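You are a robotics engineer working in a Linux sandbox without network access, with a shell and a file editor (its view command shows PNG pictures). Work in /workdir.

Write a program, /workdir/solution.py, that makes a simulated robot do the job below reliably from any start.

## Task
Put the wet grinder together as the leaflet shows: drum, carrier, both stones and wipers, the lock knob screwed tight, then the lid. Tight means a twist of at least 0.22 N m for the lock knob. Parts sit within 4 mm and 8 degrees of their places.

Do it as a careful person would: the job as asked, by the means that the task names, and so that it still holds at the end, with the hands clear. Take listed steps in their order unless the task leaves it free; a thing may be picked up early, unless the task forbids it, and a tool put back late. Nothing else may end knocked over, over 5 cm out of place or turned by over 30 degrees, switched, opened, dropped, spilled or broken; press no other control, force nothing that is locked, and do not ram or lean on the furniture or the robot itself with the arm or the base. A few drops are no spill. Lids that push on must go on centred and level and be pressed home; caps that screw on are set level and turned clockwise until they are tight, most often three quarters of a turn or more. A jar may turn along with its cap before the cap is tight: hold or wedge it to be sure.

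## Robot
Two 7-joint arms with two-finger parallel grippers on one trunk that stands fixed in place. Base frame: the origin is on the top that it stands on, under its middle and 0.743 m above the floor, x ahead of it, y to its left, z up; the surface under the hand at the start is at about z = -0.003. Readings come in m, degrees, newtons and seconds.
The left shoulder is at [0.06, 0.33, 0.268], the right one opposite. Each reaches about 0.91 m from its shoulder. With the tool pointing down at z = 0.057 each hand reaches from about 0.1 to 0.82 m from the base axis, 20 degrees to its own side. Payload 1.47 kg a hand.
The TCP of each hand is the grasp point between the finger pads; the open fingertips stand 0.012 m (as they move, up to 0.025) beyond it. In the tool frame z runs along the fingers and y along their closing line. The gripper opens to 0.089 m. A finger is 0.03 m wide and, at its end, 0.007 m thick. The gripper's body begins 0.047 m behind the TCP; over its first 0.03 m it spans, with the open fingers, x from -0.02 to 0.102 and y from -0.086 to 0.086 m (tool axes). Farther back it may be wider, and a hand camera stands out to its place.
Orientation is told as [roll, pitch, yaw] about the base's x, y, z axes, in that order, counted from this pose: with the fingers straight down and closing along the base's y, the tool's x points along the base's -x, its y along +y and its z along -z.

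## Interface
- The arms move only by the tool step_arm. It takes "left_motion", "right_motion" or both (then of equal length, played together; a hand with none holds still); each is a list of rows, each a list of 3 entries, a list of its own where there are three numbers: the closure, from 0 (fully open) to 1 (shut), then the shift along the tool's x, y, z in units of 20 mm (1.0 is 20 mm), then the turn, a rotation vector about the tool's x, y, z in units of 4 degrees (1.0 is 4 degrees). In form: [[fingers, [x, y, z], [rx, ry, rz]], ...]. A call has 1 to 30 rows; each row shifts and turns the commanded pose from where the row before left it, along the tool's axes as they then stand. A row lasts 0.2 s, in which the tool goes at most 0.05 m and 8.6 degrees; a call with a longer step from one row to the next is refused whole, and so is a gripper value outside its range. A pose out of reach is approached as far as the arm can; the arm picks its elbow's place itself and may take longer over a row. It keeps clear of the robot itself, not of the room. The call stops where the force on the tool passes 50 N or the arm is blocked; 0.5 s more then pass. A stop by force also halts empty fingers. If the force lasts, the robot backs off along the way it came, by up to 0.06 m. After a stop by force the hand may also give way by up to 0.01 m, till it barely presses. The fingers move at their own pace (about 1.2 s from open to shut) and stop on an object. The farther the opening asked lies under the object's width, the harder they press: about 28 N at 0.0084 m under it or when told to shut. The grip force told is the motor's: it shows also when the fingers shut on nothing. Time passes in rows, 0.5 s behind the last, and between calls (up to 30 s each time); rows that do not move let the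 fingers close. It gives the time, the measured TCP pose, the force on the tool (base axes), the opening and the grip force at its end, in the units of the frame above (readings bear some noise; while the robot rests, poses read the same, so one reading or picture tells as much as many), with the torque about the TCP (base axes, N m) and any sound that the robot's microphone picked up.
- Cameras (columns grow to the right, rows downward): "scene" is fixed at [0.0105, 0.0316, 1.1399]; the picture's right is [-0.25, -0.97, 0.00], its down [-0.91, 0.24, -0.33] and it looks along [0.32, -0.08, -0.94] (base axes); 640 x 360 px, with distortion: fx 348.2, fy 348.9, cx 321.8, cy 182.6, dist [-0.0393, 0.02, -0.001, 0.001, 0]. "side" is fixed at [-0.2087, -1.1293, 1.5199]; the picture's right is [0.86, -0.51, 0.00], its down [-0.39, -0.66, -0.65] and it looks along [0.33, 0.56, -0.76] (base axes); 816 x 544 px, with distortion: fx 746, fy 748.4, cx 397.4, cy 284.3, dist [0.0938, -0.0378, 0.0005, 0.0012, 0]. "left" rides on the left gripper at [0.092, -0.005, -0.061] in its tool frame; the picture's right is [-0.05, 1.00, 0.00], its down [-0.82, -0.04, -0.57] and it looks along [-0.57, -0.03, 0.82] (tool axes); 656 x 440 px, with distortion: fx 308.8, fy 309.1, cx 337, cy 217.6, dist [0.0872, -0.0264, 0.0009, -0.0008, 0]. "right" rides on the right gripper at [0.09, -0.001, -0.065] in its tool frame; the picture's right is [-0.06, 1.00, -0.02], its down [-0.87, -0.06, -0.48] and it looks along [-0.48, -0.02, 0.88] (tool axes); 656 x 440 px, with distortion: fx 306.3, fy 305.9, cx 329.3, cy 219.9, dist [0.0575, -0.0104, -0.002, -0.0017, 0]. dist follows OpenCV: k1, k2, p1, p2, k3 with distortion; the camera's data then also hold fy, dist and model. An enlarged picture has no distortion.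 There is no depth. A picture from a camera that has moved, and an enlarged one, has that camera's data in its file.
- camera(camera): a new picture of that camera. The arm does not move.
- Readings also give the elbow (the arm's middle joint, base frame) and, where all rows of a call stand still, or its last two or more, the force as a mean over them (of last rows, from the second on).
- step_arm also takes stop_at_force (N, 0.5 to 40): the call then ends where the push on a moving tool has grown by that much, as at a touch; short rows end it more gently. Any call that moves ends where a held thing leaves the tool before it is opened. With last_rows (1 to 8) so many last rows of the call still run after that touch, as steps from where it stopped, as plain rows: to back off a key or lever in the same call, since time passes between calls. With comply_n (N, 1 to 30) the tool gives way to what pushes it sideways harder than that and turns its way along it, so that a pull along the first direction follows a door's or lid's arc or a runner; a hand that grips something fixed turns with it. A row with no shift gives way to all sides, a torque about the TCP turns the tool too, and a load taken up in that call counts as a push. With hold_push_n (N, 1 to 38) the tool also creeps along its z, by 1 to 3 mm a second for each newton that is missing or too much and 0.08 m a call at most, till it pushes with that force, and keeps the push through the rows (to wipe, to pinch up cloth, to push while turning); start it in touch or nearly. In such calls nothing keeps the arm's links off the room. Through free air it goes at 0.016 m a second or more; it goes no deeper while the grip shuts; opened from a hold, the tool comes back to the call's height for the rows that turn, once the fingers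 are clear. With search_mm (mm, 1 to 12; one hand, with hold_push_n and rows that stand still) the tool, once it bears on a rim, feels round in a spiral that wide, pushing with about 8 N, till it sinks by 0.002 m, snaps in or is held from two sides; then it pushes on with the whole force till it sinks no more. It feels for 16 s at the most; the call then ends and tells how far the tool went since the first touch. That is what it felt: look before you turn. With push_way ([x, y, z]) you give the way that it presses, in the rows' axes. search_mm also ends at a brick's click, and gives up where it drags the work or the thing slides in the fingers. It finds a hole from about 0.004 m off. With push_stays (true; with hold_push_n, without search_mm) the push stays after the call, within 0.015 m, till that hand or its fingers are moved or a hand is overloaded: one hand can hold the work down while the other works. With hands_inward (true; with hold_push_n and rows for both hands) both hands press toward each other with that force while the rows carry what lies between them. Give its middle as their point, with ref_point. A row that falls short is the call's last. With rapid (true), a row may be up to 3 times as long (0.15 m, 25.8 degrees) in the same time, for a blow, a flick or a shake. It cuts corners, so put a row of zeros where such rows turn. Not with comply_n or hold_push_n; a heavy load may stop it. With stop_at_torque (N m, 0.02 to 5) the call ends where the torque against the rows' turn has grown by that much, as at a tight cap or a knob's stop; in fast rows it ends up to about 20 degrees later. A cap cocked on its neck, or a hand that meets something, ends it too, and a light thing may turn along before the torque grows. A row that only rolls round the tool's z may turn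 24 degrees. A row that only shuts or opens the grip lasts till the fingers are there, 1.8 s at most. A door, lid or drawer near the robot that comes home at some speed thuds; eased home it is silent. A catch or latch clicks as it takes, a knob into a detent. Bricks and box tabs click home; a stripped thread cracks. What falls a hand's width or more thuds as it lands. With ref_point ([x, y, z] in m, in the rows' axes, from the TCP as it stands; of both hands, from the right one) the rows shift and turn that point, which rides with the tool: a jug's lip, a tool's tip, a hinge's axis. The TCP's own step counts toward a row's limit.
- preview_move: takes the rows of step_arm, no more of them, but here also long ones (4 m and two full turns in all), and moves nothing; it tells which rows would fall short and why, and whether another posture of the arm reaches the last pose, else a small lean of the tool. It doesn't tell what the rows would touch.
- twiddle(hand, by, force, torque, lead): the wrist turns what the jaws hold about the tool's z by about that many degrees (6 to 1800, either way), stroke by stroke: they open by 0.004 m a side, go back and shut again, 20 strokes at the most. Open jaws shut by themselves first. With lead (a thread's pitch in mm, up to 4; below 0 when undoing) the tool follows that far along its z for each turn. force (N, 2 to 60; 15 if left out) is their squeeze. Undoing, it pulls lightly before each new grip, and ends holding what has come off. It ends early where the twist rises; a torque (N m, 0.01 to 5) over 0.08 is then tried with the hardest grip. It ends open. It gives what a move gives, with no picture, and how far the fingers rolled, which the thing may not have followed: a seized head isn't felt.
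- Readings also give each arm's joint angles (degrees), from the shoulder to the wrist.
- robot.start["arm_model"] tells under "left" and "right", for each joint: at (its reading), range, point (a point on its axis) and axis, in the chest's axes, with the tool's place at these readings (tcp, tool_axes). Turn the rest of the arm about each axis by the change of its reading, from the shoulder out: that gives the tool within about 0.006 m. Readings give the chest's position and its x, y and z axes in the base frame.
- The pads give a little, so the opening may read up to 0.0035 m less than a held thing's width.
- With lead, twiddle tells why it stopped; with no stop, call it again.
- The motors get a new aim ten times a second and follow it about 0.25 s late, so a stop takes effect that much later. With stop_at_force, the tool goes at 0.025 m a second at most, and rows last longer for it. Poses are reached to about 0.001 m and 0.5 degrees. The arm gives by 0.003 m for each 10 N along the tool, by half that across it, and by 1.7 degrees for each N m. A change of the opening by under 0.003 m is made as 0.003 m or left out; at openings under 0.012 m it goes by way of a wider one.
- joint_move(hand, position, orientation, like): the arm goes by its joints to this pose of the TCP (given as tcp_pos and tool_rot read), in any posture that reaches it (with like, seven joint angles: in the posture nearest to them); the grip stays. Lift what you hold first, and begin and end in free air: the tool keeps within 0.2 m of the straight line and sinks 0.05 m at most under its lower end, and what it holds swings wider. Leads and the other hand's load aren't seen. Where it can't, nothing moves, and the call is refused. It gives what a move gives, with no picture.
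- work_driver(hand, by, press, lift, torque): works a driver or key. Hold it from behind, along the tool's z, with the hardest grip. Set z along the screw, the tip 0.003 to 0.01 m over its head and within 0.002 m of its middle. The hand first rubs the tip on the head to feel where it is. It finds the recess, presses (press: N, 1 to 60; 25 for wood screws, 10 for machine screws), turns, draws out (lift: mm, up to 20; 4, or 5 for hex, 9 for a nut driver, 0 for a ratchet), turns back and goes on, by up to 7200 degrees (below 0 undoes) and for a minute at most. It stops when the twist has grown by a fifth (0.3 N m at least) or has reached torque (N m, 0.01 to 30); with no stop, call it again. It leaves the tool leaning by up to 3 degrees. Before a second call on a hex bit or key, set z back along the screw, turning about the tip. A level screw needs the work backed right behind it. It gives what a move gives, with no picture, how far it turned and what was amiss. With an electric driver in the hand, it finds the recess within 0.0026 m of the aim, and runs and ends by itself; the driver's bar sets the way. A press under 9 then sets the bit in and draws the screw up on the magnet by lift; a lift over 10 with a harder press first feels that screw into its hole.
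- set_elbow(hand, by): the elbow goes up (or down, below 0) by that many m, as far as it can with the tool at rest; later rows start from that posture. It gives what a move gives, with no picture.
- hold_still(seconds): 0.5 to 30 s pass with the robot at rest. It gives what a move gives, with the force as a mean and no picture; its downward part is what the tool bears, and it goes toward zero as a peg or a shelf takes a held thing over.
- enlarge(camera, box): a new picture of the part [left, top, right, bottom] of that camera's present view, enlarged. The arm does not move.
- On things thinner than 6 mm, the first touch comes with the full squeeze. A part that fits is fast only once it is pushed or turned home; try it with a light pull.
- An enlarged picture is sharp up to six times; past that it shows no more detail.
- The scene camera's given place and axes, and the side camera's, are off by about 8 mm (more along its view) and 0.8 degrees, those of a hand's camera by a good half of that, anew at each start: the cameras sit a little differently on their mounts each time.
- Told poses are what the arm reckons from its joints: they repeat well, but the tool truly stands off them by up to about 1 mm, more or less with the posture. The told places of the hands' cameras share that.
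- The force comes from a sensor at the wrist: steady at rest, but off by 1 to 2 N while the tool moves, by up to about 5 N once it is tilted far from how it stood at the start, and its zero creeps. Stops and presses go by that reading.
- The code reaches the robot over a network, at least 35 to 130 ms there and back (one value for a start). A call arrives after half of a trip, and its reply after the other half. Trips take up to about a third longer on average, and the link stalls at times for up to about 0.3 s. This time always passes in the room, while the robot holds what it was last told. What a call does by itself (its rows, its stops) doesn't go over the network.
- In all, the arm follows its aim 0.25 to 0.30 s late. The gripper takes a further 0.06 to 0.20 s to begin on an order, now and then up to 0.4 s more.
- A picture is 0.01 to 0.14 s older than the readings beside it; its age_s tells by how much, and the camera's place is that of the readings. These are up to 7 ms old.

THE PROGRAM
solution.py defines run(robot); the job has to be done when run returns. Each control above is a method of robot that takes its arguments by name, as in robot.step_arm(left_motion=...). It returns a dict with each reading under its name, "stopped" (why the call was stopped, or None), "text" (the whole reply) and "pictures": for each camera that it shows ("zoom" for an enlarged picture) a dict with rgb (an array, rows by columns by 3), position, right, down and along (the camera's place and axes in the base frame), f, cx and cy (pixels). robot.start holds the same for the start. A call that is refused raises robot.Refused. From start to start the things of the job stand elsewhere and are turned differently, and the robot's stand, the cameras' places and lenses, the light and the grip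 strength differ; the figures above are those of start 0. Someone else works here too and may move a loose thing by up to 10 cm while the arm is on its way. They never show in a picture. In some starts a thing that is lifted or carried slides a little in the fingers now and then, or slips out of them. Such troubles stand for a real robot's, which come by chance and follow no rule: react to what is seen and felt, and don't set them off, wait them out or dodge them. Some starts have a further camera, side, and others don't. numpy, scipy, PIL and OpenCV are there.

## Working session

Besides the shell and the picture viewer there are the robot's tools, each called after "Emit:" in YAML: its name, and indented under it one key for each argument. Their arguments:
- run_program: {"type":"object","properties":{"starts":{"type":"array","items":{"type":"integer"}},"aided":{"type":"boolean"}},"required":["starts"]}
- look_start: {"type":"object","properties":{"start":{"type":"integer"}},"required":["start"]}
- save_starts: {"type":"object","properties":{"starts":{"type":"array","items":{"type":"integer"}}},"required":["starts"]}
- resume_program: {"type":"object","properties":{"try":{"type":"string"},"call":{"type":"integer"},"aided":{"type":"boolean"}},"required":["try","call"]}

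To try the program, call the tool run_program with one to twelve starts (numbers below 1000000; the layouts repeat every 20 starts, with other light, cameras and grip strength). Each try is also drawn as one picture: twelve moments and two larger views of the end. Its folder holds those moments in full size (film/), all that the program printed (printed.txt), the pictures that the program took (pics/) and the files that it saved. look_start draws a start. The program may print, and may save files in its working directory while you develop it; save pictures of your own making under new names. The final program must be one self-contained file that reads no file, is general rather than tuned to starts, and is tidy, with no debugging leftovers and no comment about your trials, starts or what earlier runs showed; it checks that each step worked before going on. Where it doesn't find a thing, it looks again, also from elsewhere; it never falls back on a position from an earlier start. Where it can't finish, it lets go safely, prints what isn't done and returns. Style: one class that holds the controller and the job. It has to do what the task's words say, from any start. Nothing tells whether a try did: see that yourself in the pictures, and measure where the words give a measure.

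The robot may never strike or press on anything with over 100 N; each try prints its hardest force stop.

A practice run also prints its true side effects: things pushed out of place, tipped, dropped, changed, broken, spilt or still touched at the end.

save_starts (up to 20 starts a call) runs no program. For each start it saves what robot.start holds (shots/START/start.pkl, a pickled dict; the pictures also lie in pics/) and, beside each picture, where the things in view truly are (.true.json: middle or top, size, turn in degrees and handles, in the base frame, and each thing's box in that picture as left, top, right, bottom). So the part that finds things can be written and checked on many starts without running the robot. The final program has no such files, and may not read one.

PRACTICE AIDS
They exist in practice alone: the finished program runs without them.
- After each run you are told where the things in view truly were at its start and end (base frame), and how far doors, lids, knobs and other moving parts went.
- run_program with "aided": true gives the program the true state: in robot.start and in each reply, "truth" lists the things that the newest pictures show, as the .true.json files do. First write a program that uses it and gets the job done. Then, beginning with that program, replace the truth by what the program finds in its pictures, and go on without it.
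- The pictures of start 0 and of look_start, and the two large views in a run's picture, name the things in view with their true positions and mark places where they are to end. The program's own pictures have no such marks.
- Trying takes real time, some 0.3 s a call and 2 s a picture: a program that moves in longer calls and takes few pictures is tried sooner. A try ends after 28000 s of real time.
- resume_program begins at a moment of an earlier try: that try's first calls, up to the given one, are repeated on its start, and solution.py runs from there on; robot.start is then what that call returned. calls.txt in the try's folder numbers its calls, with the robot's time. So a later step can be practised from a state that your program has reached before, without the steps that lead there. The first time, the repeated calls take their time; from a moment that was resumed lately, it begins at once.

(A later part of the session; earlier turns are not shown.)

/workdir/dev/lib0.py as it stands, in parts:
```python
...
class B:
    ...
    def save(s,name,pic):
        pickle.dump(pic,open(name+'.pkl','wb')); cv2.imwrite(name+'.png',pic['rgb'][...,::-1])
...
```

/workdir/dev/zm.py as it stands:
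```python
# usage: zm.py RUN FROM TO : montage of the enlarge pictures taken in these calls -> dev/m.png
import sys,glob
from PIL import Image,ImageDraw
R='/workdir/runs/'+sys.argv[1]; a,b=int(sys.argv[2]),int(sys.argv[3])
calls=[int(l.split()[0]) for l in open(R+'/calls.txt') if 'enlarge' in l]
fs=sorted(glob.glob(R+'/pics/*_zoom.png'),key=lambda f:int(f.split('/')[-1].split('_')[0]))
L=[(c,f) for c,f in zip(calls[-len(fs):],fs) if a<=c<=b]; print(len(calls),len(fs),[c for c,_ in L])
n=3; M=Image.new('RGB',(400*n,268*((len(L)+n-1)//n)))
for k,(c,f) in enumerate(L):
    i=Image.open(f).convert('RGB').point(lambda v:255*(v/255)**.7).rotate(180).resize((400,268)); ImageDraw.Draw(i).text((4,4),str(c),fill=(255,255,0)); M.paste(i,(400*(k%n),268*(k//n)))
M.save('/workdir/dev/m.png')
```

```bash
cd /workdir/dev; cat body.py
```

```text
# ---------------------------------------------------------------- what is known of the parts

SIDES = {"left": 1, "right": -1}
OTHER = {"left": "right", "right": "left"}
ORDER = ("drum", "carrier", "stone", "stone", "wiper", "wiper", "knob", "lid")
STAND = stand_model()
MODELS = {"base": base_model(), "drum": drum_model(), "carrier": carrier_model(), "stone": stone_model(),
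          "wiper": wiper_model(), "knob": knob_model(), "lid": lid_model(), "holder": holder_model()}

# The turn about z, in degrees, after which a part looks the same; 0 where it is round.
PERIODS = {"base": 360, "drum": 0, "carrier": 180, "stone": 180, "wiper": 180, "knob": 60, "lid": 0}

# How a part stands out: its tint, the solids that show it, their middle and radius, and what looks alike.
LOOKS = {
    "base": Bag(tint=(1, -1, -0.7, 0), patch=MODELS["base"].solids[:5:4], middle=(0, 153.6, 109), radius=45, alike=()),
    "drum": Bag(tint=(-1, -1, -1, 0), patch=[lathe([(89, 106)]) / 1000], middle=(0, 0, 106), radius=80,
                alike=("stand", "base", "lid", "carrier")),
    "lid": Bag(tint=(1, -1, 0, 0), patch=MODELS["lid"].solids[1:3], middle=(0, 0, 37), radius=12,
               alike=("base", "knob")),
    "carrier": Bag(tint=(-1, -1, -1, 0), patch=MODELS["carrier"].solids, middle=(0, 0, 45), radius=50,
                   alike=("stand", "base", "drum", "lid", "stone", "holder")),
    "knob": Bag(tint=(1, -1, 0, 0), patch=MODELS["knob"].solids, middle=(0, 0, 13), radius=16,
                alike=("base", "lid")),
    "stone": Bag(tint=(-1, -1, 0, 6), patch=MODELS["stone"].solids, middle=(0, 0, 0), radius=24,
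                 alike=("stand", "base", "drum", "carrier")),
    "wiper": Bag(tint=(1, 0.3, 0.5, 0), patch=MODELS["wiper"].solids, middle=(0, 0, -25), radius=16,
                 alike=("base", "lid", "knob")),
}

# Where a part ends: what carries it and its places on that; then, as heights above such a place: where it first
# meets something, the lowest and highest that the hand may aim for, and where it has surely gone in; and how far
# off it may be seen to sit.
PLACES = {
    "drum": Bag(host="base", seats=[(0, 0, 71.3)], entry=107, aims=(-3, 0), taken=3.5, play=4),
    "carrier": Bag(host="base", seats=[(0, 0, 85.9)], entry=92, aims=(-3, 0), taken=3.5, play=4),
    "stone": Bag(host="carrier", seats=[(44.4, 0, 19.3), (-44.4, 0, 19.3)], entry=96, aims=(0, 18), taken=20, play=4),
    "wiper": Bag(host="carrier", seats=[(0, 58.3, 84.3), (0, -58.3, 84.3)], entry=90, aims=(0, 42), taken=46, play=7),
    "knob": Bag(host="base", seats=[(0, 0, 165.5)], entry=30, aims=(-3, 0), taken=11.3, play=3.5),
    "lid": Bag(host="drum", seats=[(0, 0, 100.7)], entry=9, aims=(0.7, 0.7), taken=3, play=4),
}

# How far a fitted part that carries others may have shifted (mm) and turned (degrees) about its bearing.
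WOBBLE = {"base": [1.5, 1.5, 0.1, 0.01, 0.01, 0.01], "drum": [1, 1, 0.3, 0.1, 0.1, 0.1],
          "carrier": [0.6, 0.6, 0.3, 2, 1, 2.5]}

# Where a part is held: the point, the tool's yaws, the width, how far the fingertips pass the point, and a cost.
GRIPS = {
    "drum": [((0, 0, 64), range(0, 360, 30), 22.1, 14, 0)],
    "carrier": [((0, 0, 73.5), (90, 270), 24, 7.5, 0), ((0, 58, 60), (90, 270), 14.7, 10, 8),
                ((0, -58, 60), (90, 270), 14.7, 10, 8), ((0, 0, 22), (0, 180), 58.9, 10, 8)],
    "stone": [((0, 0, 0), (0, 180), 46.2, 4.5, 0), ((0, 0, 0), (90, 270), 60.7, 12, 8)],
    "wiper": [((0, 0, -8), (0, 180), 33.3, 7, 3), ((0, 0, -8), (90, 270), 12.9, 7, 0),
              ((0, 0, -40), (0, 180), 24, 10, 10), ((0, 0, -72), (0, 180), 24, 10, 10)],
    "knob": [((0, 0, 14.5), range(0, 360, 60), 30, 7, 0), ((0, 0, 14.5), range(30, 360, 60), 35, 7, 8)],
    "lid": [((0, 0, 41), range(0, 360, 30), 22.7, 9, 0)],
}
WALL = Bag(radius=86.5, height=88, width=5, gap=24)  # where and how each of two hands pinches the drum
AWKWARD = 8  # a grip that costs this much serves only to set a part down anew
STEEPEST = 56  # how far the tool may lean, in degrees
PITCH, TORQUE = 1.25, 0.33  # the lock knob's thread in mm, and the twist that it is given in N m
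PATIENCE = 12  # tries for one part

# Spots on the table (x, y to the hand's side, yaw, slant) that each hand looks at, round by round.
VANTAGES = ([(0.36, 0.36, 90, 8), (0.36, 0.12, 130, 8)],
            [(0.2, 0.52, 20, 8), (0.5, 0.3, -90, 8), (0.24, 0.06, -20, 8)],
            [(0.3, 0.4, -130, 8), (0.42, 0.04, 60, 8)],
            [(0.15, 0.85, 0, 20), (0.48, 0.75, 0, 20), (0.64, 0.42, 0, 20), (0.58, 0.08, 0, 20), (0.1, 0, 0, 8)])


def orientations(kind, tumbled):
    """The ways a part may be turned: standing, or lying anyhow."""
    spins = [rot([0, 0, spin]) for spin in range(0, PERIODS[kind] or 1, 15 if tumbled else 5)]
    if not tumbled:
        return spins
    z, around = np.linspace(-0.995, 0.995, 200), np.arange(200) * np.pi * (3 - np.sqrt(5))
    ups = np.c_[np.sqrt(1 - z ** 2) * np.cos(around), np.sqrt(1 - z ** 2) * np.sin(around), z]
    return [align(UP, up) @ spin for up in ups for spin in spins]


def astray(kind, A, B):
    """The angle between two poses of a part, its symmetry allowed for."""
    D = inv(A) @ B
    if kind == "stone":
        return np.degrees(np.arccos(min(1, abs(D[0, 0]))))
    twist = wrap(heading(D[:3, 0]), PERIODS[kind]) if PERIODS[kind] else 0
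    return max(angle(D[:3, 2], UP), abs(twist))


def tilt(kind, T):
    """How far a part is from standing, in degrees."""
    return abs(90 - angle(T[:3, 0], UP)) if kind == "stone" else angle(T[:3, 2], UP)


def cheapest(options):
    """The options that are possible, in the order of their cost."""
    return sorted((option for option in options if option.cost < np.inf), key=lambda option: option.cost)


# ---------------------------------------------------------------- the job

class Grinder:
    """Drives both arms and puts the grinder together.

    Each known thing has a kind and a pose; while a hand holds it, the pose is in that tool's frame.
    While both hands carry a thing, helper is the second hand's pose in the frame of the one that leads.
    A step that fails raises RuntimeError; the job then goes on from what is still known.
    """

    def __init__(self, robot):
        self.robot = robot
        self.now = dict(robot.start)
        self.shoulder, self.mount, self.lens = {}, {}, {}
        for hand in SIDES:
            point = robot.start["arm_model"][hand]["point"][1]
            self.shoulder[hand] = np.add(robot.start["chest position"], point)
            self.lens[hand] = make_view(robot.start["pictures"][hand])
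            self.mount[hand] = inv(self.tool(hand)) @ self.lens[hand].told
        self.error = {hand: np.eye(4) for hand in SIDES}
        self.closure = {hand: 0.0 for hand in SIDES}
        self.asked = {hand: self.tool(hand) for hand in SIDES}
        self.scale, self.table = 1.08, -0.005
        self.things, self.traces, self.unseen, self.spots = [], [], [], []
        self.random = np.random.default_rng(0)
        self.tries = self.drum_lifts = 0
        self.helper = None

    # ------------------------------------------------------------ readings

    def call(self, control, **arguments):
        reply = getattr(self.robot, control)(**arguments)
        self.now.update(reply)
        return reply

    def tool(self, hand):
        turned = Rotation.from_euler("xyz", self.now[hand + "_tool_rot"], degrees=True).as_matrix()
        return pose(turned @ DOWN, self.now[hand + "_tcp_pos"])

    def aim(self, hand):
        """The pose from which the next rows count; the tool follows it in steps of 1 mm and half a degree."""
        D = inv(self.tool(hand)) @ self.asked[hand]
        return self.tool(hand) @ nudge([*np.clip(D[:3, 3] * 1000, -0.55, 0.55), *np.clip(rotvec(D), -0.28, 0.28)])

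    def gap(self, hand):
        return self.now[hand + "_finger_gap"] * 1000

    def camera(self, hand):
        return self.tool(hand) @ self.mount[hand] @ self.error[hand]

    def mm(self, *lengths):
        """Metres on the actual set for nominal mm."""
        return np.squeeze(lengths) * self.scale / 1000

    def where(self, thing):
        return self.tool(thing.hand) @ thing.pose if thing.hand else thing.pose

    def corners(self, thing, T=None):
        return apply((self.where(thing) if T is None else T) @ sized(self.scale), MODELS[thing.kind].corners)

    def load(self, hand):
        return next((thing for thing in self.things if thing.hand == hand), None)

    def known(self, kind):
        return [thing for thing in self.things if thing.kind == kind]

    def fitted(self, kind):
        return [thing for thing in self.known(kind) if thing.seat is not None]

    def loose(self):
        return [thing for thing in self.things if thing.kind in ORDER and thing.seat is None]

    def clutter(self, but):
        """Points all over the things that stand on the table."""
        return np.vstack([apply(thing.pose @ sized(self.scale), MODELS[thing.kind].cloud[::5])
                          for thing in self.things if not thing.hand and thing is not but])

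    def forget(self, thing):
        """Drops a thing from what is known, leaving a trace of where it last stood."""
        self.things = [other for other in self.things if other is not thing]
        self.traces.append((thing.kind, apply(thing.home, self.mm(*LOOKS[thing.kind].middle))))

    def lost(self, thing, why):
        """Forgets where a thing is; gives the error to raise."""
        self.forget(thing)
        return RuntimeError(f"the {thing.kind} {why}")

    # ------------------------------------------------------------ motion

    def polar(self, hand, T):
        """A tool pose as radius, azimuth, height, yaw and leans, all as seen from the arm's foot."""
        out = T[:3, 3] - self.shoulder[hand]
        lean = align(UP, -T[:3, 2])
        yaw = heading((lean.T @ T[:3, :3] @ DOWN)[:, 0])
        leans = rot([0, 0, -heading(out)]) @ rotvec(lean)
        return np.array([norm(out[:2]), heading(out), T[2, 3], (yaw - heading(out)) % 360, *leans[:2]])

    def from_polar(self, hand, c):
        around = rot([0, 0, c[1]])
        place = self.shoulder[hand] * [1, 1, 0] + around @ [c[0], 0, c[2]]
        return pose(facing(c[1] + c[3], around @ [*c[4:], 0]), place)

    def polar_now(self, hand):
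        """The present pose, its yaw counted the way the wrist is wound."""
        c = self.polar(hand, self.tool(hand))
        wound = 180 + SIDES[hand] * self.now[hand + "_joint angles"][6]
        c[3] = wound + wrap(c[3] - wound)
        return c

    def rows(self, hand, path):
        """The rows for a path. The arm takes shifts in tenths of a mm, so what is left over is carried on."""
        here, rows = self.aim(hand), []
        for T in path:
            D = inv(here) @ T
            D[:3, 3] = np.round(D[:3, 3], 4)
            here = here @ D
            rows.append([self.closure[hand], list(D[:3, 3] / 0.02), list(rotvec(D) / 4)])
        return rows

    def play(self, hand, path, **options):
        """Runs the tool along a path of poses; tells why it was stopped, if it was."""
        paths = {hand: path} if self.helper is None else {hand: path, OTHER[hand]: [T @ self.helper for T in path]}
        rows = {arm: self.rows(arm, paths[arm]) for arm in paths}
        for first in range(0, len(path), 30):
            motions = {arm + "_motion": rows[arm][first:first + 30] for arm in paths}
            stopped = self.call("step_arm", **motions, **options)["stopped"]
            if stopped:
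                self.asked.update({arm: self.tool(arm) for arm in paths})
                return stopped
        self.asked.update({arm: paths[arm][-1] for arm in paths})
        return None

    def stay(self, hand, rows, **options):
        return self.play(hand, [self.aim(hand)] * rows, **options)

    def move(self, hand, T, pace=0.02, **options):
        """A straight move at pace m a row."""
        start = self.aim(hand)
        D = inv(start) @ T
        count = int(max(norm(D[:3, 3]) / pace, norm(rotvec(D)) / 6)) + 1
        return self.play(hand, [between(start, T, k / count) for k in range(1, count + 1)] + [T] * 2, **options)

    def settle(self, hand, T):
        """Moves through free air till the tool reads as asked."""
        for tolerance in (0.0003, 0.0003, 0.0015):
            if self.move(hand, T):
                break
            if norm((self.aim(hand) - T)[:3, 3]) < tolerance:
                return
        raise RuntimeError(f"the {hand} hand does not get there")

    def grip(self, hand, gap):
        """Sets the opening in mm; 0 holds."""
        for arm in [hand] if self.helper is None else SIDES:
            self.closure[arm] = float(np.clip(1 - gap / OPEN, 0, 1))
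        self.stay(hand, 1)

    def cruise(self, T, thing=None, held=None):
        """The TCP height from which the hand and its load pass over everything."""
        points = hand_model(46).corners
        if thing:
            points = np.vstack([points, self.corners(thing, thing.pose if held is None else held)])
        tops = [self.corners(other)[:, 2].max() for other in self.things if not other.hand]
        return max([self.table + self.mm(178), *tops]) + 0.025 - (points @ T[2, :3]).min()

    def route(self, hand, a, T, thing=None, held=None):
        """The corners of the way from a to pose T, in polar form: up, round the arm's foot and down."""
        b = self.polar(hand, T)
        height = max(self.cruise(self.from_polar(hand, c), thing, held) for c in np.linspace(a, b, 5))
        return [a, np.r_[a[:2], max(a[2], height), a[3:]], np.r_[b[:2], max(b[2], height), b[3:]], b]

    def travel(self, hand, T):
        """Goes to a pose over the top of everything, with the other arm out of the way."""
        self.park(OTHER[hand])
        if not self.sweep(hand, T) or abs(self.now[hand + "_joint angles"][0]) > 155:
            self.unwind(hand)
            if not self.sweep(hand, T):
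                raise RuntimeError(f"the {hand} hand does not reach")

    def unwind(self, hand):
        """Backs away from the arms' feet, rises and tries for the plainest posture, far from the joints' ends."""
        for at in self.shoulder.values():
            out = (self.tool(hand)[:3, 3] - at) * [1, 1, 0]
            if norm(out) < 0.18:
                self.move(hand, shift(*out * 0.3 + UP * 0.02) @ self.tool(hand), 0.005, stop_at_force=5)
        radius, azimuth, _, yaw, *leans = self.polar_now(hand)
        height = self.cruise(self.tool(hand), self.load(hand)) + 0.07
        self.sweep(hand, self.from_polar(hand, [np.clip(radius, 0.4, 0.5), azimuth, height, yaw, *leans]))
        plain = [-SIDES[hand] * azimuth, 0, 0, 90, 0, 90, SIDES[hand] * (yaw - 180)]
        with suppress(self.robot.Refused):
            self.call("set_elbow", hand=hand, by=0.3)
            self.call("joint_move", hand=hand, position=self.now[hand + "_tcp_pos"],
                      orientation=self.now[hand + "_tool_rot"], like=plain)
        self.asked[hand] = self.tool(hand)
< truncated lines 295-430 >
...ef place(x):
            slips = [shift(*x[6 + 2 * k:8 + 2 * k] / 1000) for k in range(len(views))]
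            return [slip @ camera @ nudge(x) @ rest for slip, camera in zip(slips, cameras)]

        slack = [0.3 if len(views) > 1 else 0.01] * 2 * len(views)
        sights = [(view, MODELS[thing.kind]) for view in views]
        x, shown, agreed = fit(sights, place, [*spread, *slack], narrowing(reach, 0.7))
        return frame @ nudge(x) @ inv(frame) @ T, agreed.sum() / max(shown.sum(), 30 * len(views))

    def calibrate(self, base):
        """Measures the cameras' mounting, the set's size and the table's height on the fingers and the base."""
        fingers, views = [], []
        start = base.pose @ sized(self.scale)
        for hand, side in SIDES.items():
            for yaw, slant, distance in ((130, 48, 0.26), (80, 10, 0.4), (10, 14, 0.27), (-70, 35, 0.4),
                                         (-120, 48, 0.27)):
                T = self.viewpoint(hand, apply(start, [0, 0, 0.12]), 180 - side * yaw, slant, distance)
                if self.visit(hand, T):
                    shown = MODELS["base"].solids[:5 if distance > 0.3 else 4]
                    views.append(self.look(hand, apply(start, np.vstack(shown))))
                    self.screen(views[-1], base)
                    for tip in paired([box(-20, 20, 38, 60, -22, 20) / 1000]) if distance > 0.3 else ():
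                        fingers.append(self.look(hand, apply(self.tool(hand), tip)))
        if len(views) < 4:
            return False
        best = self.solve_calibration(start, views, fingers)
        for yaw in (0, -6, 6, -12, 12, 0):
            other = self.solve_calibration(best.base @ turn(z=yaw), views, fingers)
            best = max(best, other, key=lambda result: result.share)
        if best.share > 0.84:
            self.error, self.scale, self.table = best.errors, norm(best.base[:3, 0]), best.base[2, 3]
            base.pose = best.base @ sized(1 / self.scale)
        return best.share > 0.84

    def solve_calibration(self, start, views, fingers):
        """Fits the cameras' errors and the base's pose and size to views of the base and the fingers."""
        def unpack(x):
            errors = {"left": nudge(x[:6]), "right": nudge(x[6:12])}
            return errors, start @ nudge([*x[12:15], 0, 0, x[15]]) @ sized(1 + x[16] / 100)

        def place(x):
            errors, T = unpack(x)
            cameras = {hand: inv(self.mount[hand] @ errors[hand]) for hand in SIDES}
            return ([cameras[view.hand] @ inv(view.tool @ nudge(x[17 + 6 * k:])) @ T for k, view in enumerate(views)]
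                    + [cameras[view.hand] for view in fingers])

        sights = [(view, MODELS["base"]) for view in views] + [(view, hand_model(OPEN)) for view in fingers]
        spread = [4, 4, 6, 0.4, 0.4, 0.4] * 2 + [10, 10, 6, 4, 5] + [0.25, 0.25, 0.25, 0.03, 0.03, 0.03] * len(views)
        x, shown, agreed = fit(sights, place, spread, narrowing(20, 0.5))
        note("calibrated", x[:17], agreed / (shown + 1))
        errors, T = unpack(x)
        return Bag(errors=errors, base=T, share=(agreed / (shown + 1))[:len(views)].mean())

    # ------------------------------------------------------------ finding

    def tinted(self, view, kind, distance, masked):
        """A coarse copy of a view with the tint of a kind, blank where the robot and masked kinds are."""
        view = shrunk(view, min(1, distance / view.f / 0.0015))
        tint, camera = tint_map(view.rgb, LOOKS[kind].tint), inv(self.eye(view))
        others = [(hand_model(round(view.gap)), view.tool)] + [(STAND, shift(z=self.table))] * ("stand" in masked)
        others += [(MODELS[thing.kind], self.where(thing) @ sized(self.scale))
                   for thing in self.things if thing.kind in masked]
        cover = sum(silhouette(view, model.solids, camera @ M, tint.shape) for model, M in others)
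        view.free = cv2.dilate(cover, np.ones((3, 3))) == 0
        view.tint = np.where(view.free, tint, np.median(tint[view.free] if view.free.any() else tint))
        return view

    def pixels(self, view, points):
        """For each point its pixel's number in a view, and whether that shows it."""
        pixels = project(view, apply(inv(self.eye(view)), points))
        shown = inside(view, pixels)
        column, row = np.where(shown[:, None], np.round(pixels), 0).astype(int).T
        return row * view.rgb.shape[1] + column, shown & view.free[row, column]

    def blobs(self, kind, views, masked, reach):
        """The places within a reach where views agree on a blob of the kind's tint, the clearest first."""
        look = LOOKS[kind]
        radius, step = self.mm(look.radius), max(0.005, self.mm(look.radius) / 6)
        rest = self.table + self.mm(look.middle[2]) - MODELS[kind].corners[:, 2].min() * self.scale
        points = lattice(np.arange(-0.1, 0.85, step), np.arange(-1.1, 1.1, step), np.arange(0.005, 0.24, 0.012))
        away = np.min([norm(points[:, :2] - at[:2]) for at in self.shoulder.values()], 0)
        points = points[away < np.where(points[:, 2] < 0.04, reach, 0.72)]
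        total, count = 0, 0.7
        for view in views:
            distance = view.told[2, 3] - rest
            view = self.tinted(view, kind, distance, masked)
            size = radius * view.f / distance
            index, shown = self.pixels(view, points)
            tint = np.maximum(view.tint, np.median(view.tint))
            total += (blur(tint, 0.5 * size) - blur(tint, 1.3 * size)).ravel()[index] * shown
            count += shown
        score = total / count * np.interp(np.abs(points[:, 2] - rest), (0.01, 0.04), (1, 0.75))
        while True:
            best = points[score.argmax()]
            note("blob", kind, best * 1000, score.max())
            yield best
            score[norm((points - best) * [1, 1, 0.4]) < 2 * radius] = -np.inf

    def match(self, kind, views, seed, turns, masked):
        """Distinct poses near a seed at which the kind's silhouette stands out from its rim, the best first."""
        look = LOOKS[kind]
        points = seed + lattice(*[np.arange(-15, 16) * 0.003] * 3)
        body = shift(*-self.mm(*look.middle))
        span = norm(np.vstack(look.patch) * self.scale + body[:3, 3]).max()
        lenses = []
        for view in views:
            camera = inv(self.eye(view))
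            centre = apply(camera, seed)
            view = self.tinted(view, kind, norm(centre), masked)
            if inside(view, project(view, centre)):
                half = int(1.25 * span * view.f / centre[2]) + 6
                canvas = Bag(f=view.f, centre=view.centre - project(view, centre) + half)
                lenses.append((blur(view.tint, 0.8), camera, canvas, (2 * half + 1,) * 2, *self.pixels(view, points)))
        found = []
        for R in turns:
            T, score = pose(R, seed) @ body, np.zeros(len(points))
            for tint, camera, canvas, size, index, shown in lenses:
                mask = silhouette(canvas, look.patch, camera @ T @ sized(self.scale), size)
                rim = cv2.dilate(mask, np.ones((9, 9))) - mask
                kernel = (mask / (mask.sum() + 1) - rim / (rim.sum() + 1)) * mask.sum() ** 0.25
                score += cv2.filter2D(tint, -1, kernel - kernel.mean()).ravel()[index] * shown
            foot = points[:, 2] - seed[2] + apply(T @ sized(self.scale), MODELS[kind].corners)[:, 2].min() - self.table
            score[(foot < -0.006) | (foot > (0.006 if kind == "base" else 0.25))] = -np.inf
            found.append(Bag(score=score.max(), pose=pose(R, points[score.argmax()]) @ body))
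        distinct = []
        for guess in sorted(found, key=lambda guess: -guess.score)[:300]:
            if all(astray(kind, guess.pose, other.pose) > 25 for other in distinct) and len(distinct) < 8:
                distinct.append(guess)
        return distinct

    def inspect(self, point, radius):
        """Enlarged pictures of a spot from two sides."""
        around = point + lattice(*[(-0.012, 0.012)] * 2, (0, 0.02))
        others = [(MODELS[thing.kind], inv(thing.pose @ sized(self.scale)))
                  for thing in self.things if not thing.hand and thing.kind not in ("lid", "holder")]
        options, views, rays = [], [], []
        for hand, yaw, slant in product(SIDES, range(30, 360, 30), (25, 12)):
            T = self.viewpoint(hand, point, yaw, slant, 0.42)
            eye = (T @ self.mount[hand])[:3, 3]
            ends = np.vstack([around, around + 0.2 * (around - eye)])
            crossed = np.any([hidden(model, apply(M, eye), apply(M, ends)) for model, M in others], 0)
            cost = self.strain(hand, T) + 5 * crossed.mean() + 4 * norm(point - self.shoulder[hand])
            if cost < np.inf and not self.load(hand):
                options.append(Bag(cost=cost + self.random.uniform(0, 0.3), hand=hand, tool=T, ray=eye - point))
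        for _ in range(min(10, len(options))):
            costs = [option.cost - sum(angle(option.ray, ray) for ray in rays) / 20 for option in options]
            option = options.pop(int(np.argmin(costs)))
            if self.visit(option.hand, option.tool):
                views.append(self.look(option.hand, point + lattice(*[(-radius, radius)] * 2, (0,))))
                rays.append(option.ray)
                if len(views) == 2:
                    return views
        return []

    def identify(self, thing, views, seed, masked):
        """The pose of a thing that views show near a seed, or None."""
        kind, found = thing.kind, []
        for tumbled in (False, True):
            for guess in self.match(kind, views, seed, orientations(kind, tumbled), masked)[:8 if tumbled else 3]:
                T, share = self.refine(thing, views, guess.pose, [5, 5, 5, *[8 if tumbled else 2] * 2, 8], 8)
                threaded = any(norm((T - goal)[:2, 3]) < 0.008 and T[2, 3] - goal[2, 3] < self.mm(PLACES[kind].entry)
                               for goal in self.seats(kind).values())
                gap = 0 if threaded else self.apart(MODELS[kind], T @ sized(self.scale), *self.known("holder"))
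                floats = gap > 0.006 and self.corners(thing, T)[:, 2].min() > self.table + self.mm(40)
                share *= not floats and gap > (-0.006 if tumbled else -0.003)
                found.append(Bag(pose=T, share=share, score=share - 15 * abs(gap)))
                note("guess", kind, tumbled, guess.score, share, gap, T[:3, 3] * 1000, tilt(kind, T))
            best = max(found, key=lambda guess: guess.score)
            if best.share > (0.6 if tumbled else 0.68):
                show(self, views, thing, best.pose, "found", best.share)
                return self.levelled(thing, best.pose)
        show(self, views, thing, best.pose, "rejected", best.share)
        return None

    def levelled(self, thing, T):
        """A measured pose, set level and on the table where it nearly is."""
        if thing.kind == "stone":
            T = T @ turn(x=-heading([T[2, 2], T[2, 1]]))
        if tilt(thing.kind, T) < (1 if thing.kind == "lid" else 3):
            T = pose(align(T[:3, 2], UP) @ T[:3, :3], T[:3, 3])
        gap = self.corners(thing, T)[:, 2].min() - self.table
        return shift(z=-gap) @ T if gap < 0.002 else T

    def find(self, kind, seeds, masked, views=()):
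        """Looks closer at likely places of a part till one holds it."""
        thing = Bag(kind=kind, pose=None, hand=None, seat=0 if kind == "base" else None)
        for seed in seeds:
            if kind == "base":
                thing.pose = self.match(kind, views, seed, orientations(kind, False), masked)[0].pose
                thing.pose = thing.pose if self.calibrate(thing) else None
            else:
                span = norm(MODELS[kind].corners * self.scale - self.mm(*LOOKS[kind].middle)).max()
                close = self.inspect(seed, min(span + 0.03, 0.11))
                thing.pose = self.identify(thing, close, seed, masked) if close else None
            if thing.pose is not None:
                if kind not in ("base", "knob"):
                    thing.seat = next((seat for seat, goal in self.seats(kind).items() if self.sits(thing, goal)), None)
                thing.home = thing.pose
                self.things.append(thing)
                return

    def missing(self):
        return [kind for kind in LOOKS for _ in range(max(1, ORDER.count(kind)) - len(self.known(kind)))]

    def survey(self):
        """Finds the missing parts: where they last stood, on the table, where they belong, then from other places.

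        A part that does not turn up is looked for again when its turn comes.
        """
        def wanted():
            return [kind for kind in self.missing() if kind not in self.unseen or kind in ("base", *self.to_do()[:1])]

        while self.traces:
            kind, seed = self.traces.pop()
            self.find(kind, [seed], (kind,))
        for attempt, vantages in enumerate(VANTAGES):
            for kind in set(wanted()) & set(self.to_do()[:1]) if attempt == 1 else ():
                seeds = [apply(goal, self.mm(*LOOKS[kind].middle)) for goal in self.seats(kind).values()]
                self.find(kind, seeds, (kind,))
            if not wanted():
                break
            views = []
            for (hand, side), (x, y, yaw, slant) in product(SIDES.items(), vantages):
                T = self.viewpoint(hand, (x, side * y, self.table), 180 - side * yaw, slant, 0.56)
                if not self.load(hand) and self.visit(hand, T):
                    views.append(self.look(hand))
            for kind in wanted():
                masked = (kind,) if attempt == 1 else (kind, *LOOKS[kind].alike)
                seeds = islice(self.blobs(kind, views, masked, 0.88 if attempt > 1 else 0.72), 4 + attempt)
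                if kind == "base" or self.known("base"):
                    self.find(kind, seeds, masked, views)
            if not self.spots and not {"stone", "wiper"} & set(self.missing()):
                self.map_table()
        self.unseen = self.missing()

    def map_table(self):
        """Notes spots that are surely on the table, and the holder under the stones and wipers."""
        places = [thing.pose[:3, 3] for thing in self.things]
        self.spots = [np.r_[(a + b)[:2] / 2, self.table] for a, b in combinations_with_replacement(places, 2)]
        stones, wipers = (np.mean([thing.pose[:3, 3] for thing in self.known(kind)], 0) for kind in ("stone", "wiper"))
        T = pose(rot([0, 0, heading(stones - wipers)]), [*(0.6 * stones + 0.4 * wipers)[:2], self.table])
        holder, views = Bag(kind="holder", pose=T, hand=None, seat=None), self.inspect(T[:3, 3], 0.14)
        if views:
            seen, share = self.refine(holder, views, T, [6, 6, 0.3, 0.1, 0.1, 4], 20)
            show(self, views, holder, seen, "found", share)
            holder.pose = seen if share > 0.3 else T
        self.things.append(holder)
```

```bash
cd /workdir/dev; sed -n 293,432p body.py
```

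```text
                      orientation=self.now[hand + "_tool_rot"], like=plain)
        self.asked[hand] = self.tool(hand)
        note("unwound", self.now[hand + "_joint angles"])

    def sweep(self, hand, T):
        """Follows the route to a pose; tells whether the tool got there."""
        corners, path = self.route(hand, self.polar_now(hand), T, self.load(hand)), []
        for a, b in zip(corners, corners[1:]):
            marks = [self.from_polar(hand, c) for c in np.linspace(a, b, 11)]
            steps = [inv(A) @ B for A, B in zip(marks, marks[1:])]
            count = np.ceil(14 * max(max(norm(D[:3, 3]) / 0.04, norm(rotvec(D)) / 7.5) for D in steps) - 1e-3)
            eased = 0.5 - 0.5 * np.cos(np.linspace(0, np.pi, int(count) + 1)[1:])
            path += [self.from_polar(hand, a + (b - a) * share) for share in eased]
        stopped = self.play(hand, path + [T] * 3)
        if stopped:
            raise RuntimeError(stopped)
        return norm(self.tool(hand)[:3, 3] - T[:3, 3]) < 0.015

    def park(self, hand):
        T = self.from_polar(hand, [0.26, 50 * SIDES[hand], 0.4, 180 - 60 * SIDES[hand], 0, 0])
        if norm(self.tool(hand)[:3, 3] - T[:3, 3]) > 0.02:
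            self.sweep(hand, T)

    # ------------------------------------------------------------ reach and room

    def wrist(self, hand, T):
        """Where the forearm ends at a tool pose, from the shoulder."""
        out = T[:3, 3] - 0.247 * T[:3, 2] - self.shoulder[hand]
        across = out * [1, 1, 0] - T[:3, 2] * (out[:2] @ T[:2, 2])
        return out - 0.076 * across / norm(across)

    def strain(self, hand, T):
        """How awkward a pose is for an arm; infinite where it is surely out of reach."""
        wrist = norm(self.wrist(hand, T))
        _, azimuth, _, yaw, sideways, _ = self.polar(hand, T)
        if not 0.115 < wrist < 0.65 or abs(yaw - 180) > 168 or abs(azimuth) > 125:
            return np.inf
        return (max(0, 0.17 - wrist) * 40 + max(0, wrist - 0.45) * 5 + max(0, wrist - 0.6) * 60
                + ((yaw - 180) / 170) ** 4 + abs(sideways) / 60)

    def reaches(self, hand, stops, thing=None, held=None):
        """Whether the arm can go from stop to stop, high enough for a load."""
        self.park(OTHER[hand])
        here, path = self.polar_now(hand), []
        for T in stops:
            _, a, b, here = self.route(hand, here, T, thing, held)
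            path += [self.from_polar(hand, c) for c in np.linspace(a, b, 5)] + [T]
        return self.previewed({hand: path})

    def previewed(self, paths):
        try:
            reply = self.robot.preview_move(**{hand + "_motion": self.rows(hand, paths[hand]) for hand in paths})
        except self.robot.Refused:
            return False
        return "every row is in reach" in reply["text"]

    def apart(self, model, M, but=None, limit=0.01):
        """How near a model comes to the table and what stands on it, up to a limit; below zero inside."""
        least = min(limit, apply(M, model.corners)[:, 2].min() - self.table)
        others = [(MODELS[thing.kind], thing.pose @ sized(self.scale))
                  for thing in self.things if not thing.hand and thing is not but]
        for other, N in [(STAND, shift(z=self.table)), *others]:
            least = clearance(model, apply(inv(M) @ N, other.cloud), least)
            least = clearance(other, apply(inv(N) @ M, model.cloud), least)
            if least < 0:
                break
        return least

    def room(self, hand, T, gap, but=None):
        """How near the hand comes to anything.

        It has no room where the forearm is near a thing, or where it leans out over the leaflet behind the base.
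        """
        wrist = self.wrist(hand, T)
        elbow = wrist / 2 + UP * np.sqrt(max(0, 0.325 ** 2 - wrist @ wrist / 4))
        forearm = self.shoulder[hand] + np.linspace(wrist, elbow, 4)[:3, None]
        tip, heel = apply(inv(self.known("base")[0].pose) @ T, [[0, 0, 0], [0, 0, -0.29]])[:, 1]
        if heel > max(tip, 0.1) + 0.13 or (norm(self.clutter(but) - forearm).min(1) < (0.11, 0.085, 0.08)).any():
            return 0.0
        return self.apart(hand_model(round(gap)), T, but)

    # ------------------------------------------------------------ seeing

    def viewpoint(self, hand, target, yaw, slant, distance):
        """The tool pose that shows a target from a distance, slant degrees off the vertical."""
        mount = self.mount[hand]
        ray = mount[:3, :3] @ rot([5, 0, 0]) @ UP
        pitch = rot([0, np.degrees(np.arctan2(-ray[0], ray[2])) - slant, 0])
        at = np.array(target, float)
        for _ in range(8):
            R = rot([0, 0, heading(at - self.shoulder[hand]) + yaw]) @ pitch @ DOWN
            T = pose(R, target - R @ (mount[:3, 3] + ray * distance))
            at = (at + T[:3, 3]) / 2
        return T

    def visit(self, hand, T):
        """Goes to a pose if it is in reach."""
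        if self.strain(hand, T) == np.inf or not self.reaches(hand, [T]):
            return False
        self.travel(hand, T)
        if self.closure[hand]:
            self.grip(hand, OPEN)
        return True

    def look(self, hand, points=None):
        """A picture from a hand, enlarged round some points if they are given."""
        size = np.array(self.lens[hand].rgb.shape[1::-1])
        middle = half = size / 2
        if points is not None:
            pixels = np.clip(project(self.lens[hand], apply(inv(self.camera(hand)), points)), 0, size)
            half = half * np.clip((np.ptp(pixels, axis=0) * 1.08 / size).max() + 0.04, 1 / 6, 1)
            middle = np.clip((pixels.min(0) + pixels.max(0)) / 2, half, size - half)
        frame = [int(v) for v in (*(middle - half), *(middle + half))]
        view = make_view(self.call("enlarge", camera=hand, box=frame)["pictures"]["zoom"])
        view.hand, view.gap, view.tool = hand, self.gap(hand), view.told @ inv(self.mount[hand])
        return view

    def eye(self, view):
        return view.told @ self.error[view.hand]

    def screen(self, view, thing):
        """Notes in a view what may hide the thing; the lid is clear."""
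        eye = self.eye(view)
        view.screens = [(hand_model(round(view.gap)), inv(view.tool) @ eye)]
        view.screens += [(MODELS[other.kind], inv(self.where(other) @ sized(self.scale)) @ eye)
                         for other in self.things if other is not thing and other.kind != "lid"]

    def refine(self, thing, views, T, spread, reach, frame=None):
        """Fits a thing to views from pose T on; gives the pose and the share of its outline that agrees.

        spread is how far it may have shifted (mm) and turned (degrees), in a frame or else about its origin.
        """
        for view in views:
            self.screen(view, thing)
        frame = shift(*T[:3, 3]) if frame is None else frame
        cameras, rest = [inv(self.eye(view)) @ frame for view in views], inv(frame) @ T @ sized(self.scale)

        def place(x):
            slips = [shift(*x[6 + 2 * k:8 + 2 * k] / 1000) for k in range(len(views))]
            return [slip @ camera @ nudge(x) @ rest for slip, camera in zip(slips, cameras)]
```

```bash
cd /workdir/dev; cat ../runs/077_start808/printed.txt; python zm.py 077_start808 360 420; sed -n 364,400p ../runs/077_start808/calls.txt | cut -c1-160
```

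```text
Trying again: the lid is no longer where it was
Giving up: not found: lid
Not fitted: lid
132 132 [363, 368, 373, 376, 380, 383, 388, 391, 394, 398, 402, 405, 408, 412, 415, 418]
364 939.1 s preview_move
365 939.3 s preview_move
366 940.9 s step_arm
367 946.9 s step_arm
368 947.0 s enlarge
369 947.3 s preview_move
370 953.9 s step_arm
371 955.1 s step_arm
372 956.7 s step_arm
373 956.8 s enlarge
374 956.9 s preview_move
375 963.0 s step_arm
376 963.0 s enlarge
377 971.2 s step_arm
378 971.3 s preview_move
379 975.7 s step_arm
380 975.8 s enlarge
381 975.9 s preview_move
382 980.3 s step_arm
383 980.4 s enlarge
384 987.0 s step_arm
385 988.3 s step_arm
386 988.4 s preview_move
387 992.6 s step_arm
388 992.7 s enlarge
389 992.8 s preview_move
390 997.0 s step_arm
391 997.0 s enlarge
392 998.4 s preview_move
393 1001.7 s step_arm
394 1001.7 s enlarge
395 1001.8 s preview_move
396 1008.5 s step_arm
397 1012.9 s step_arm
398 1012.9 s enlarge
399 1022.5 s step_arm
400 1022.6 s preview_move
```

View /workdir/dev/m.png

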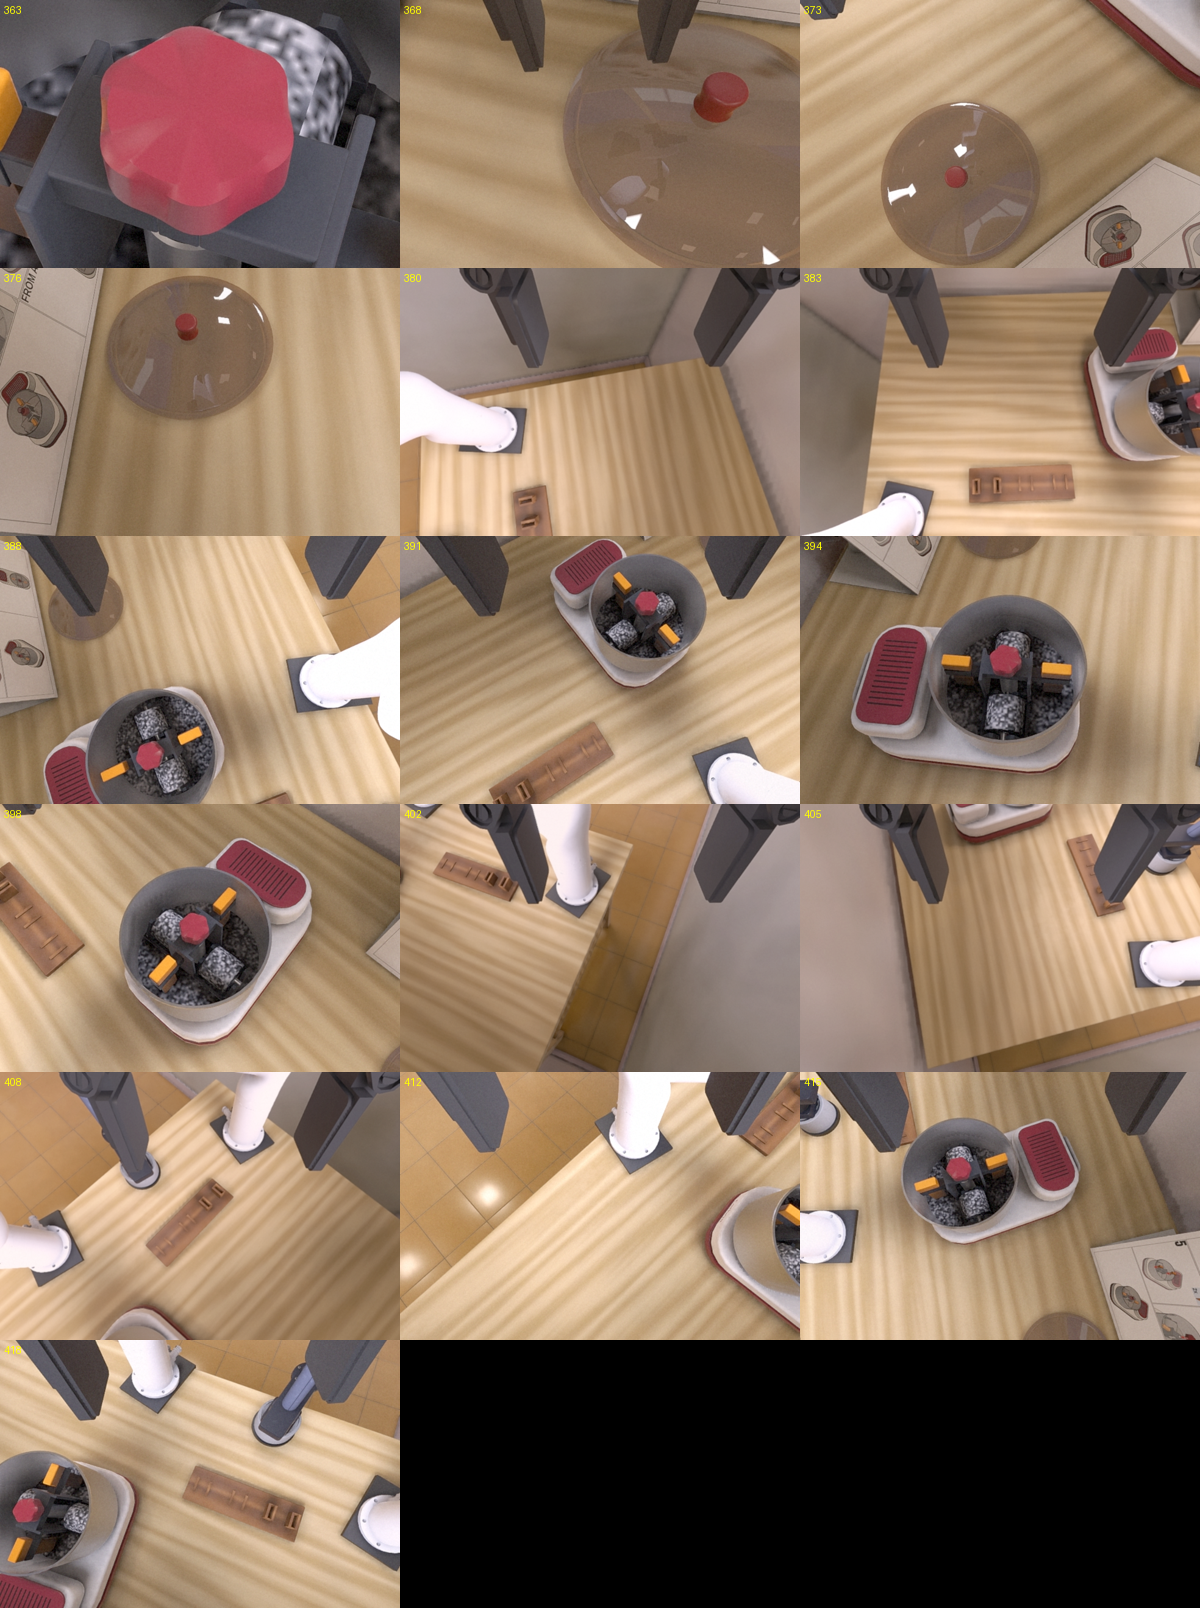

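```bash
cd /workdir/dev; python zm.py 077_start808 419 600; python -c "
from PIL import Image
m=Image.open('m.png'); print(m.size); m.resize((m.width*3//4,m.height*3//4)).save('m.png')"
```

```text
132 132 [421, 424, 427, 430, 433, 436, 439, 442, 445, 448, 453, 457, 463, 467, 470, 474, 478, 481, 484, 490, 493, 497, 501, 504, 508, 512, 516, 520, 524, 527, 533, 544, 550, 556]
(1200, 3216)
```

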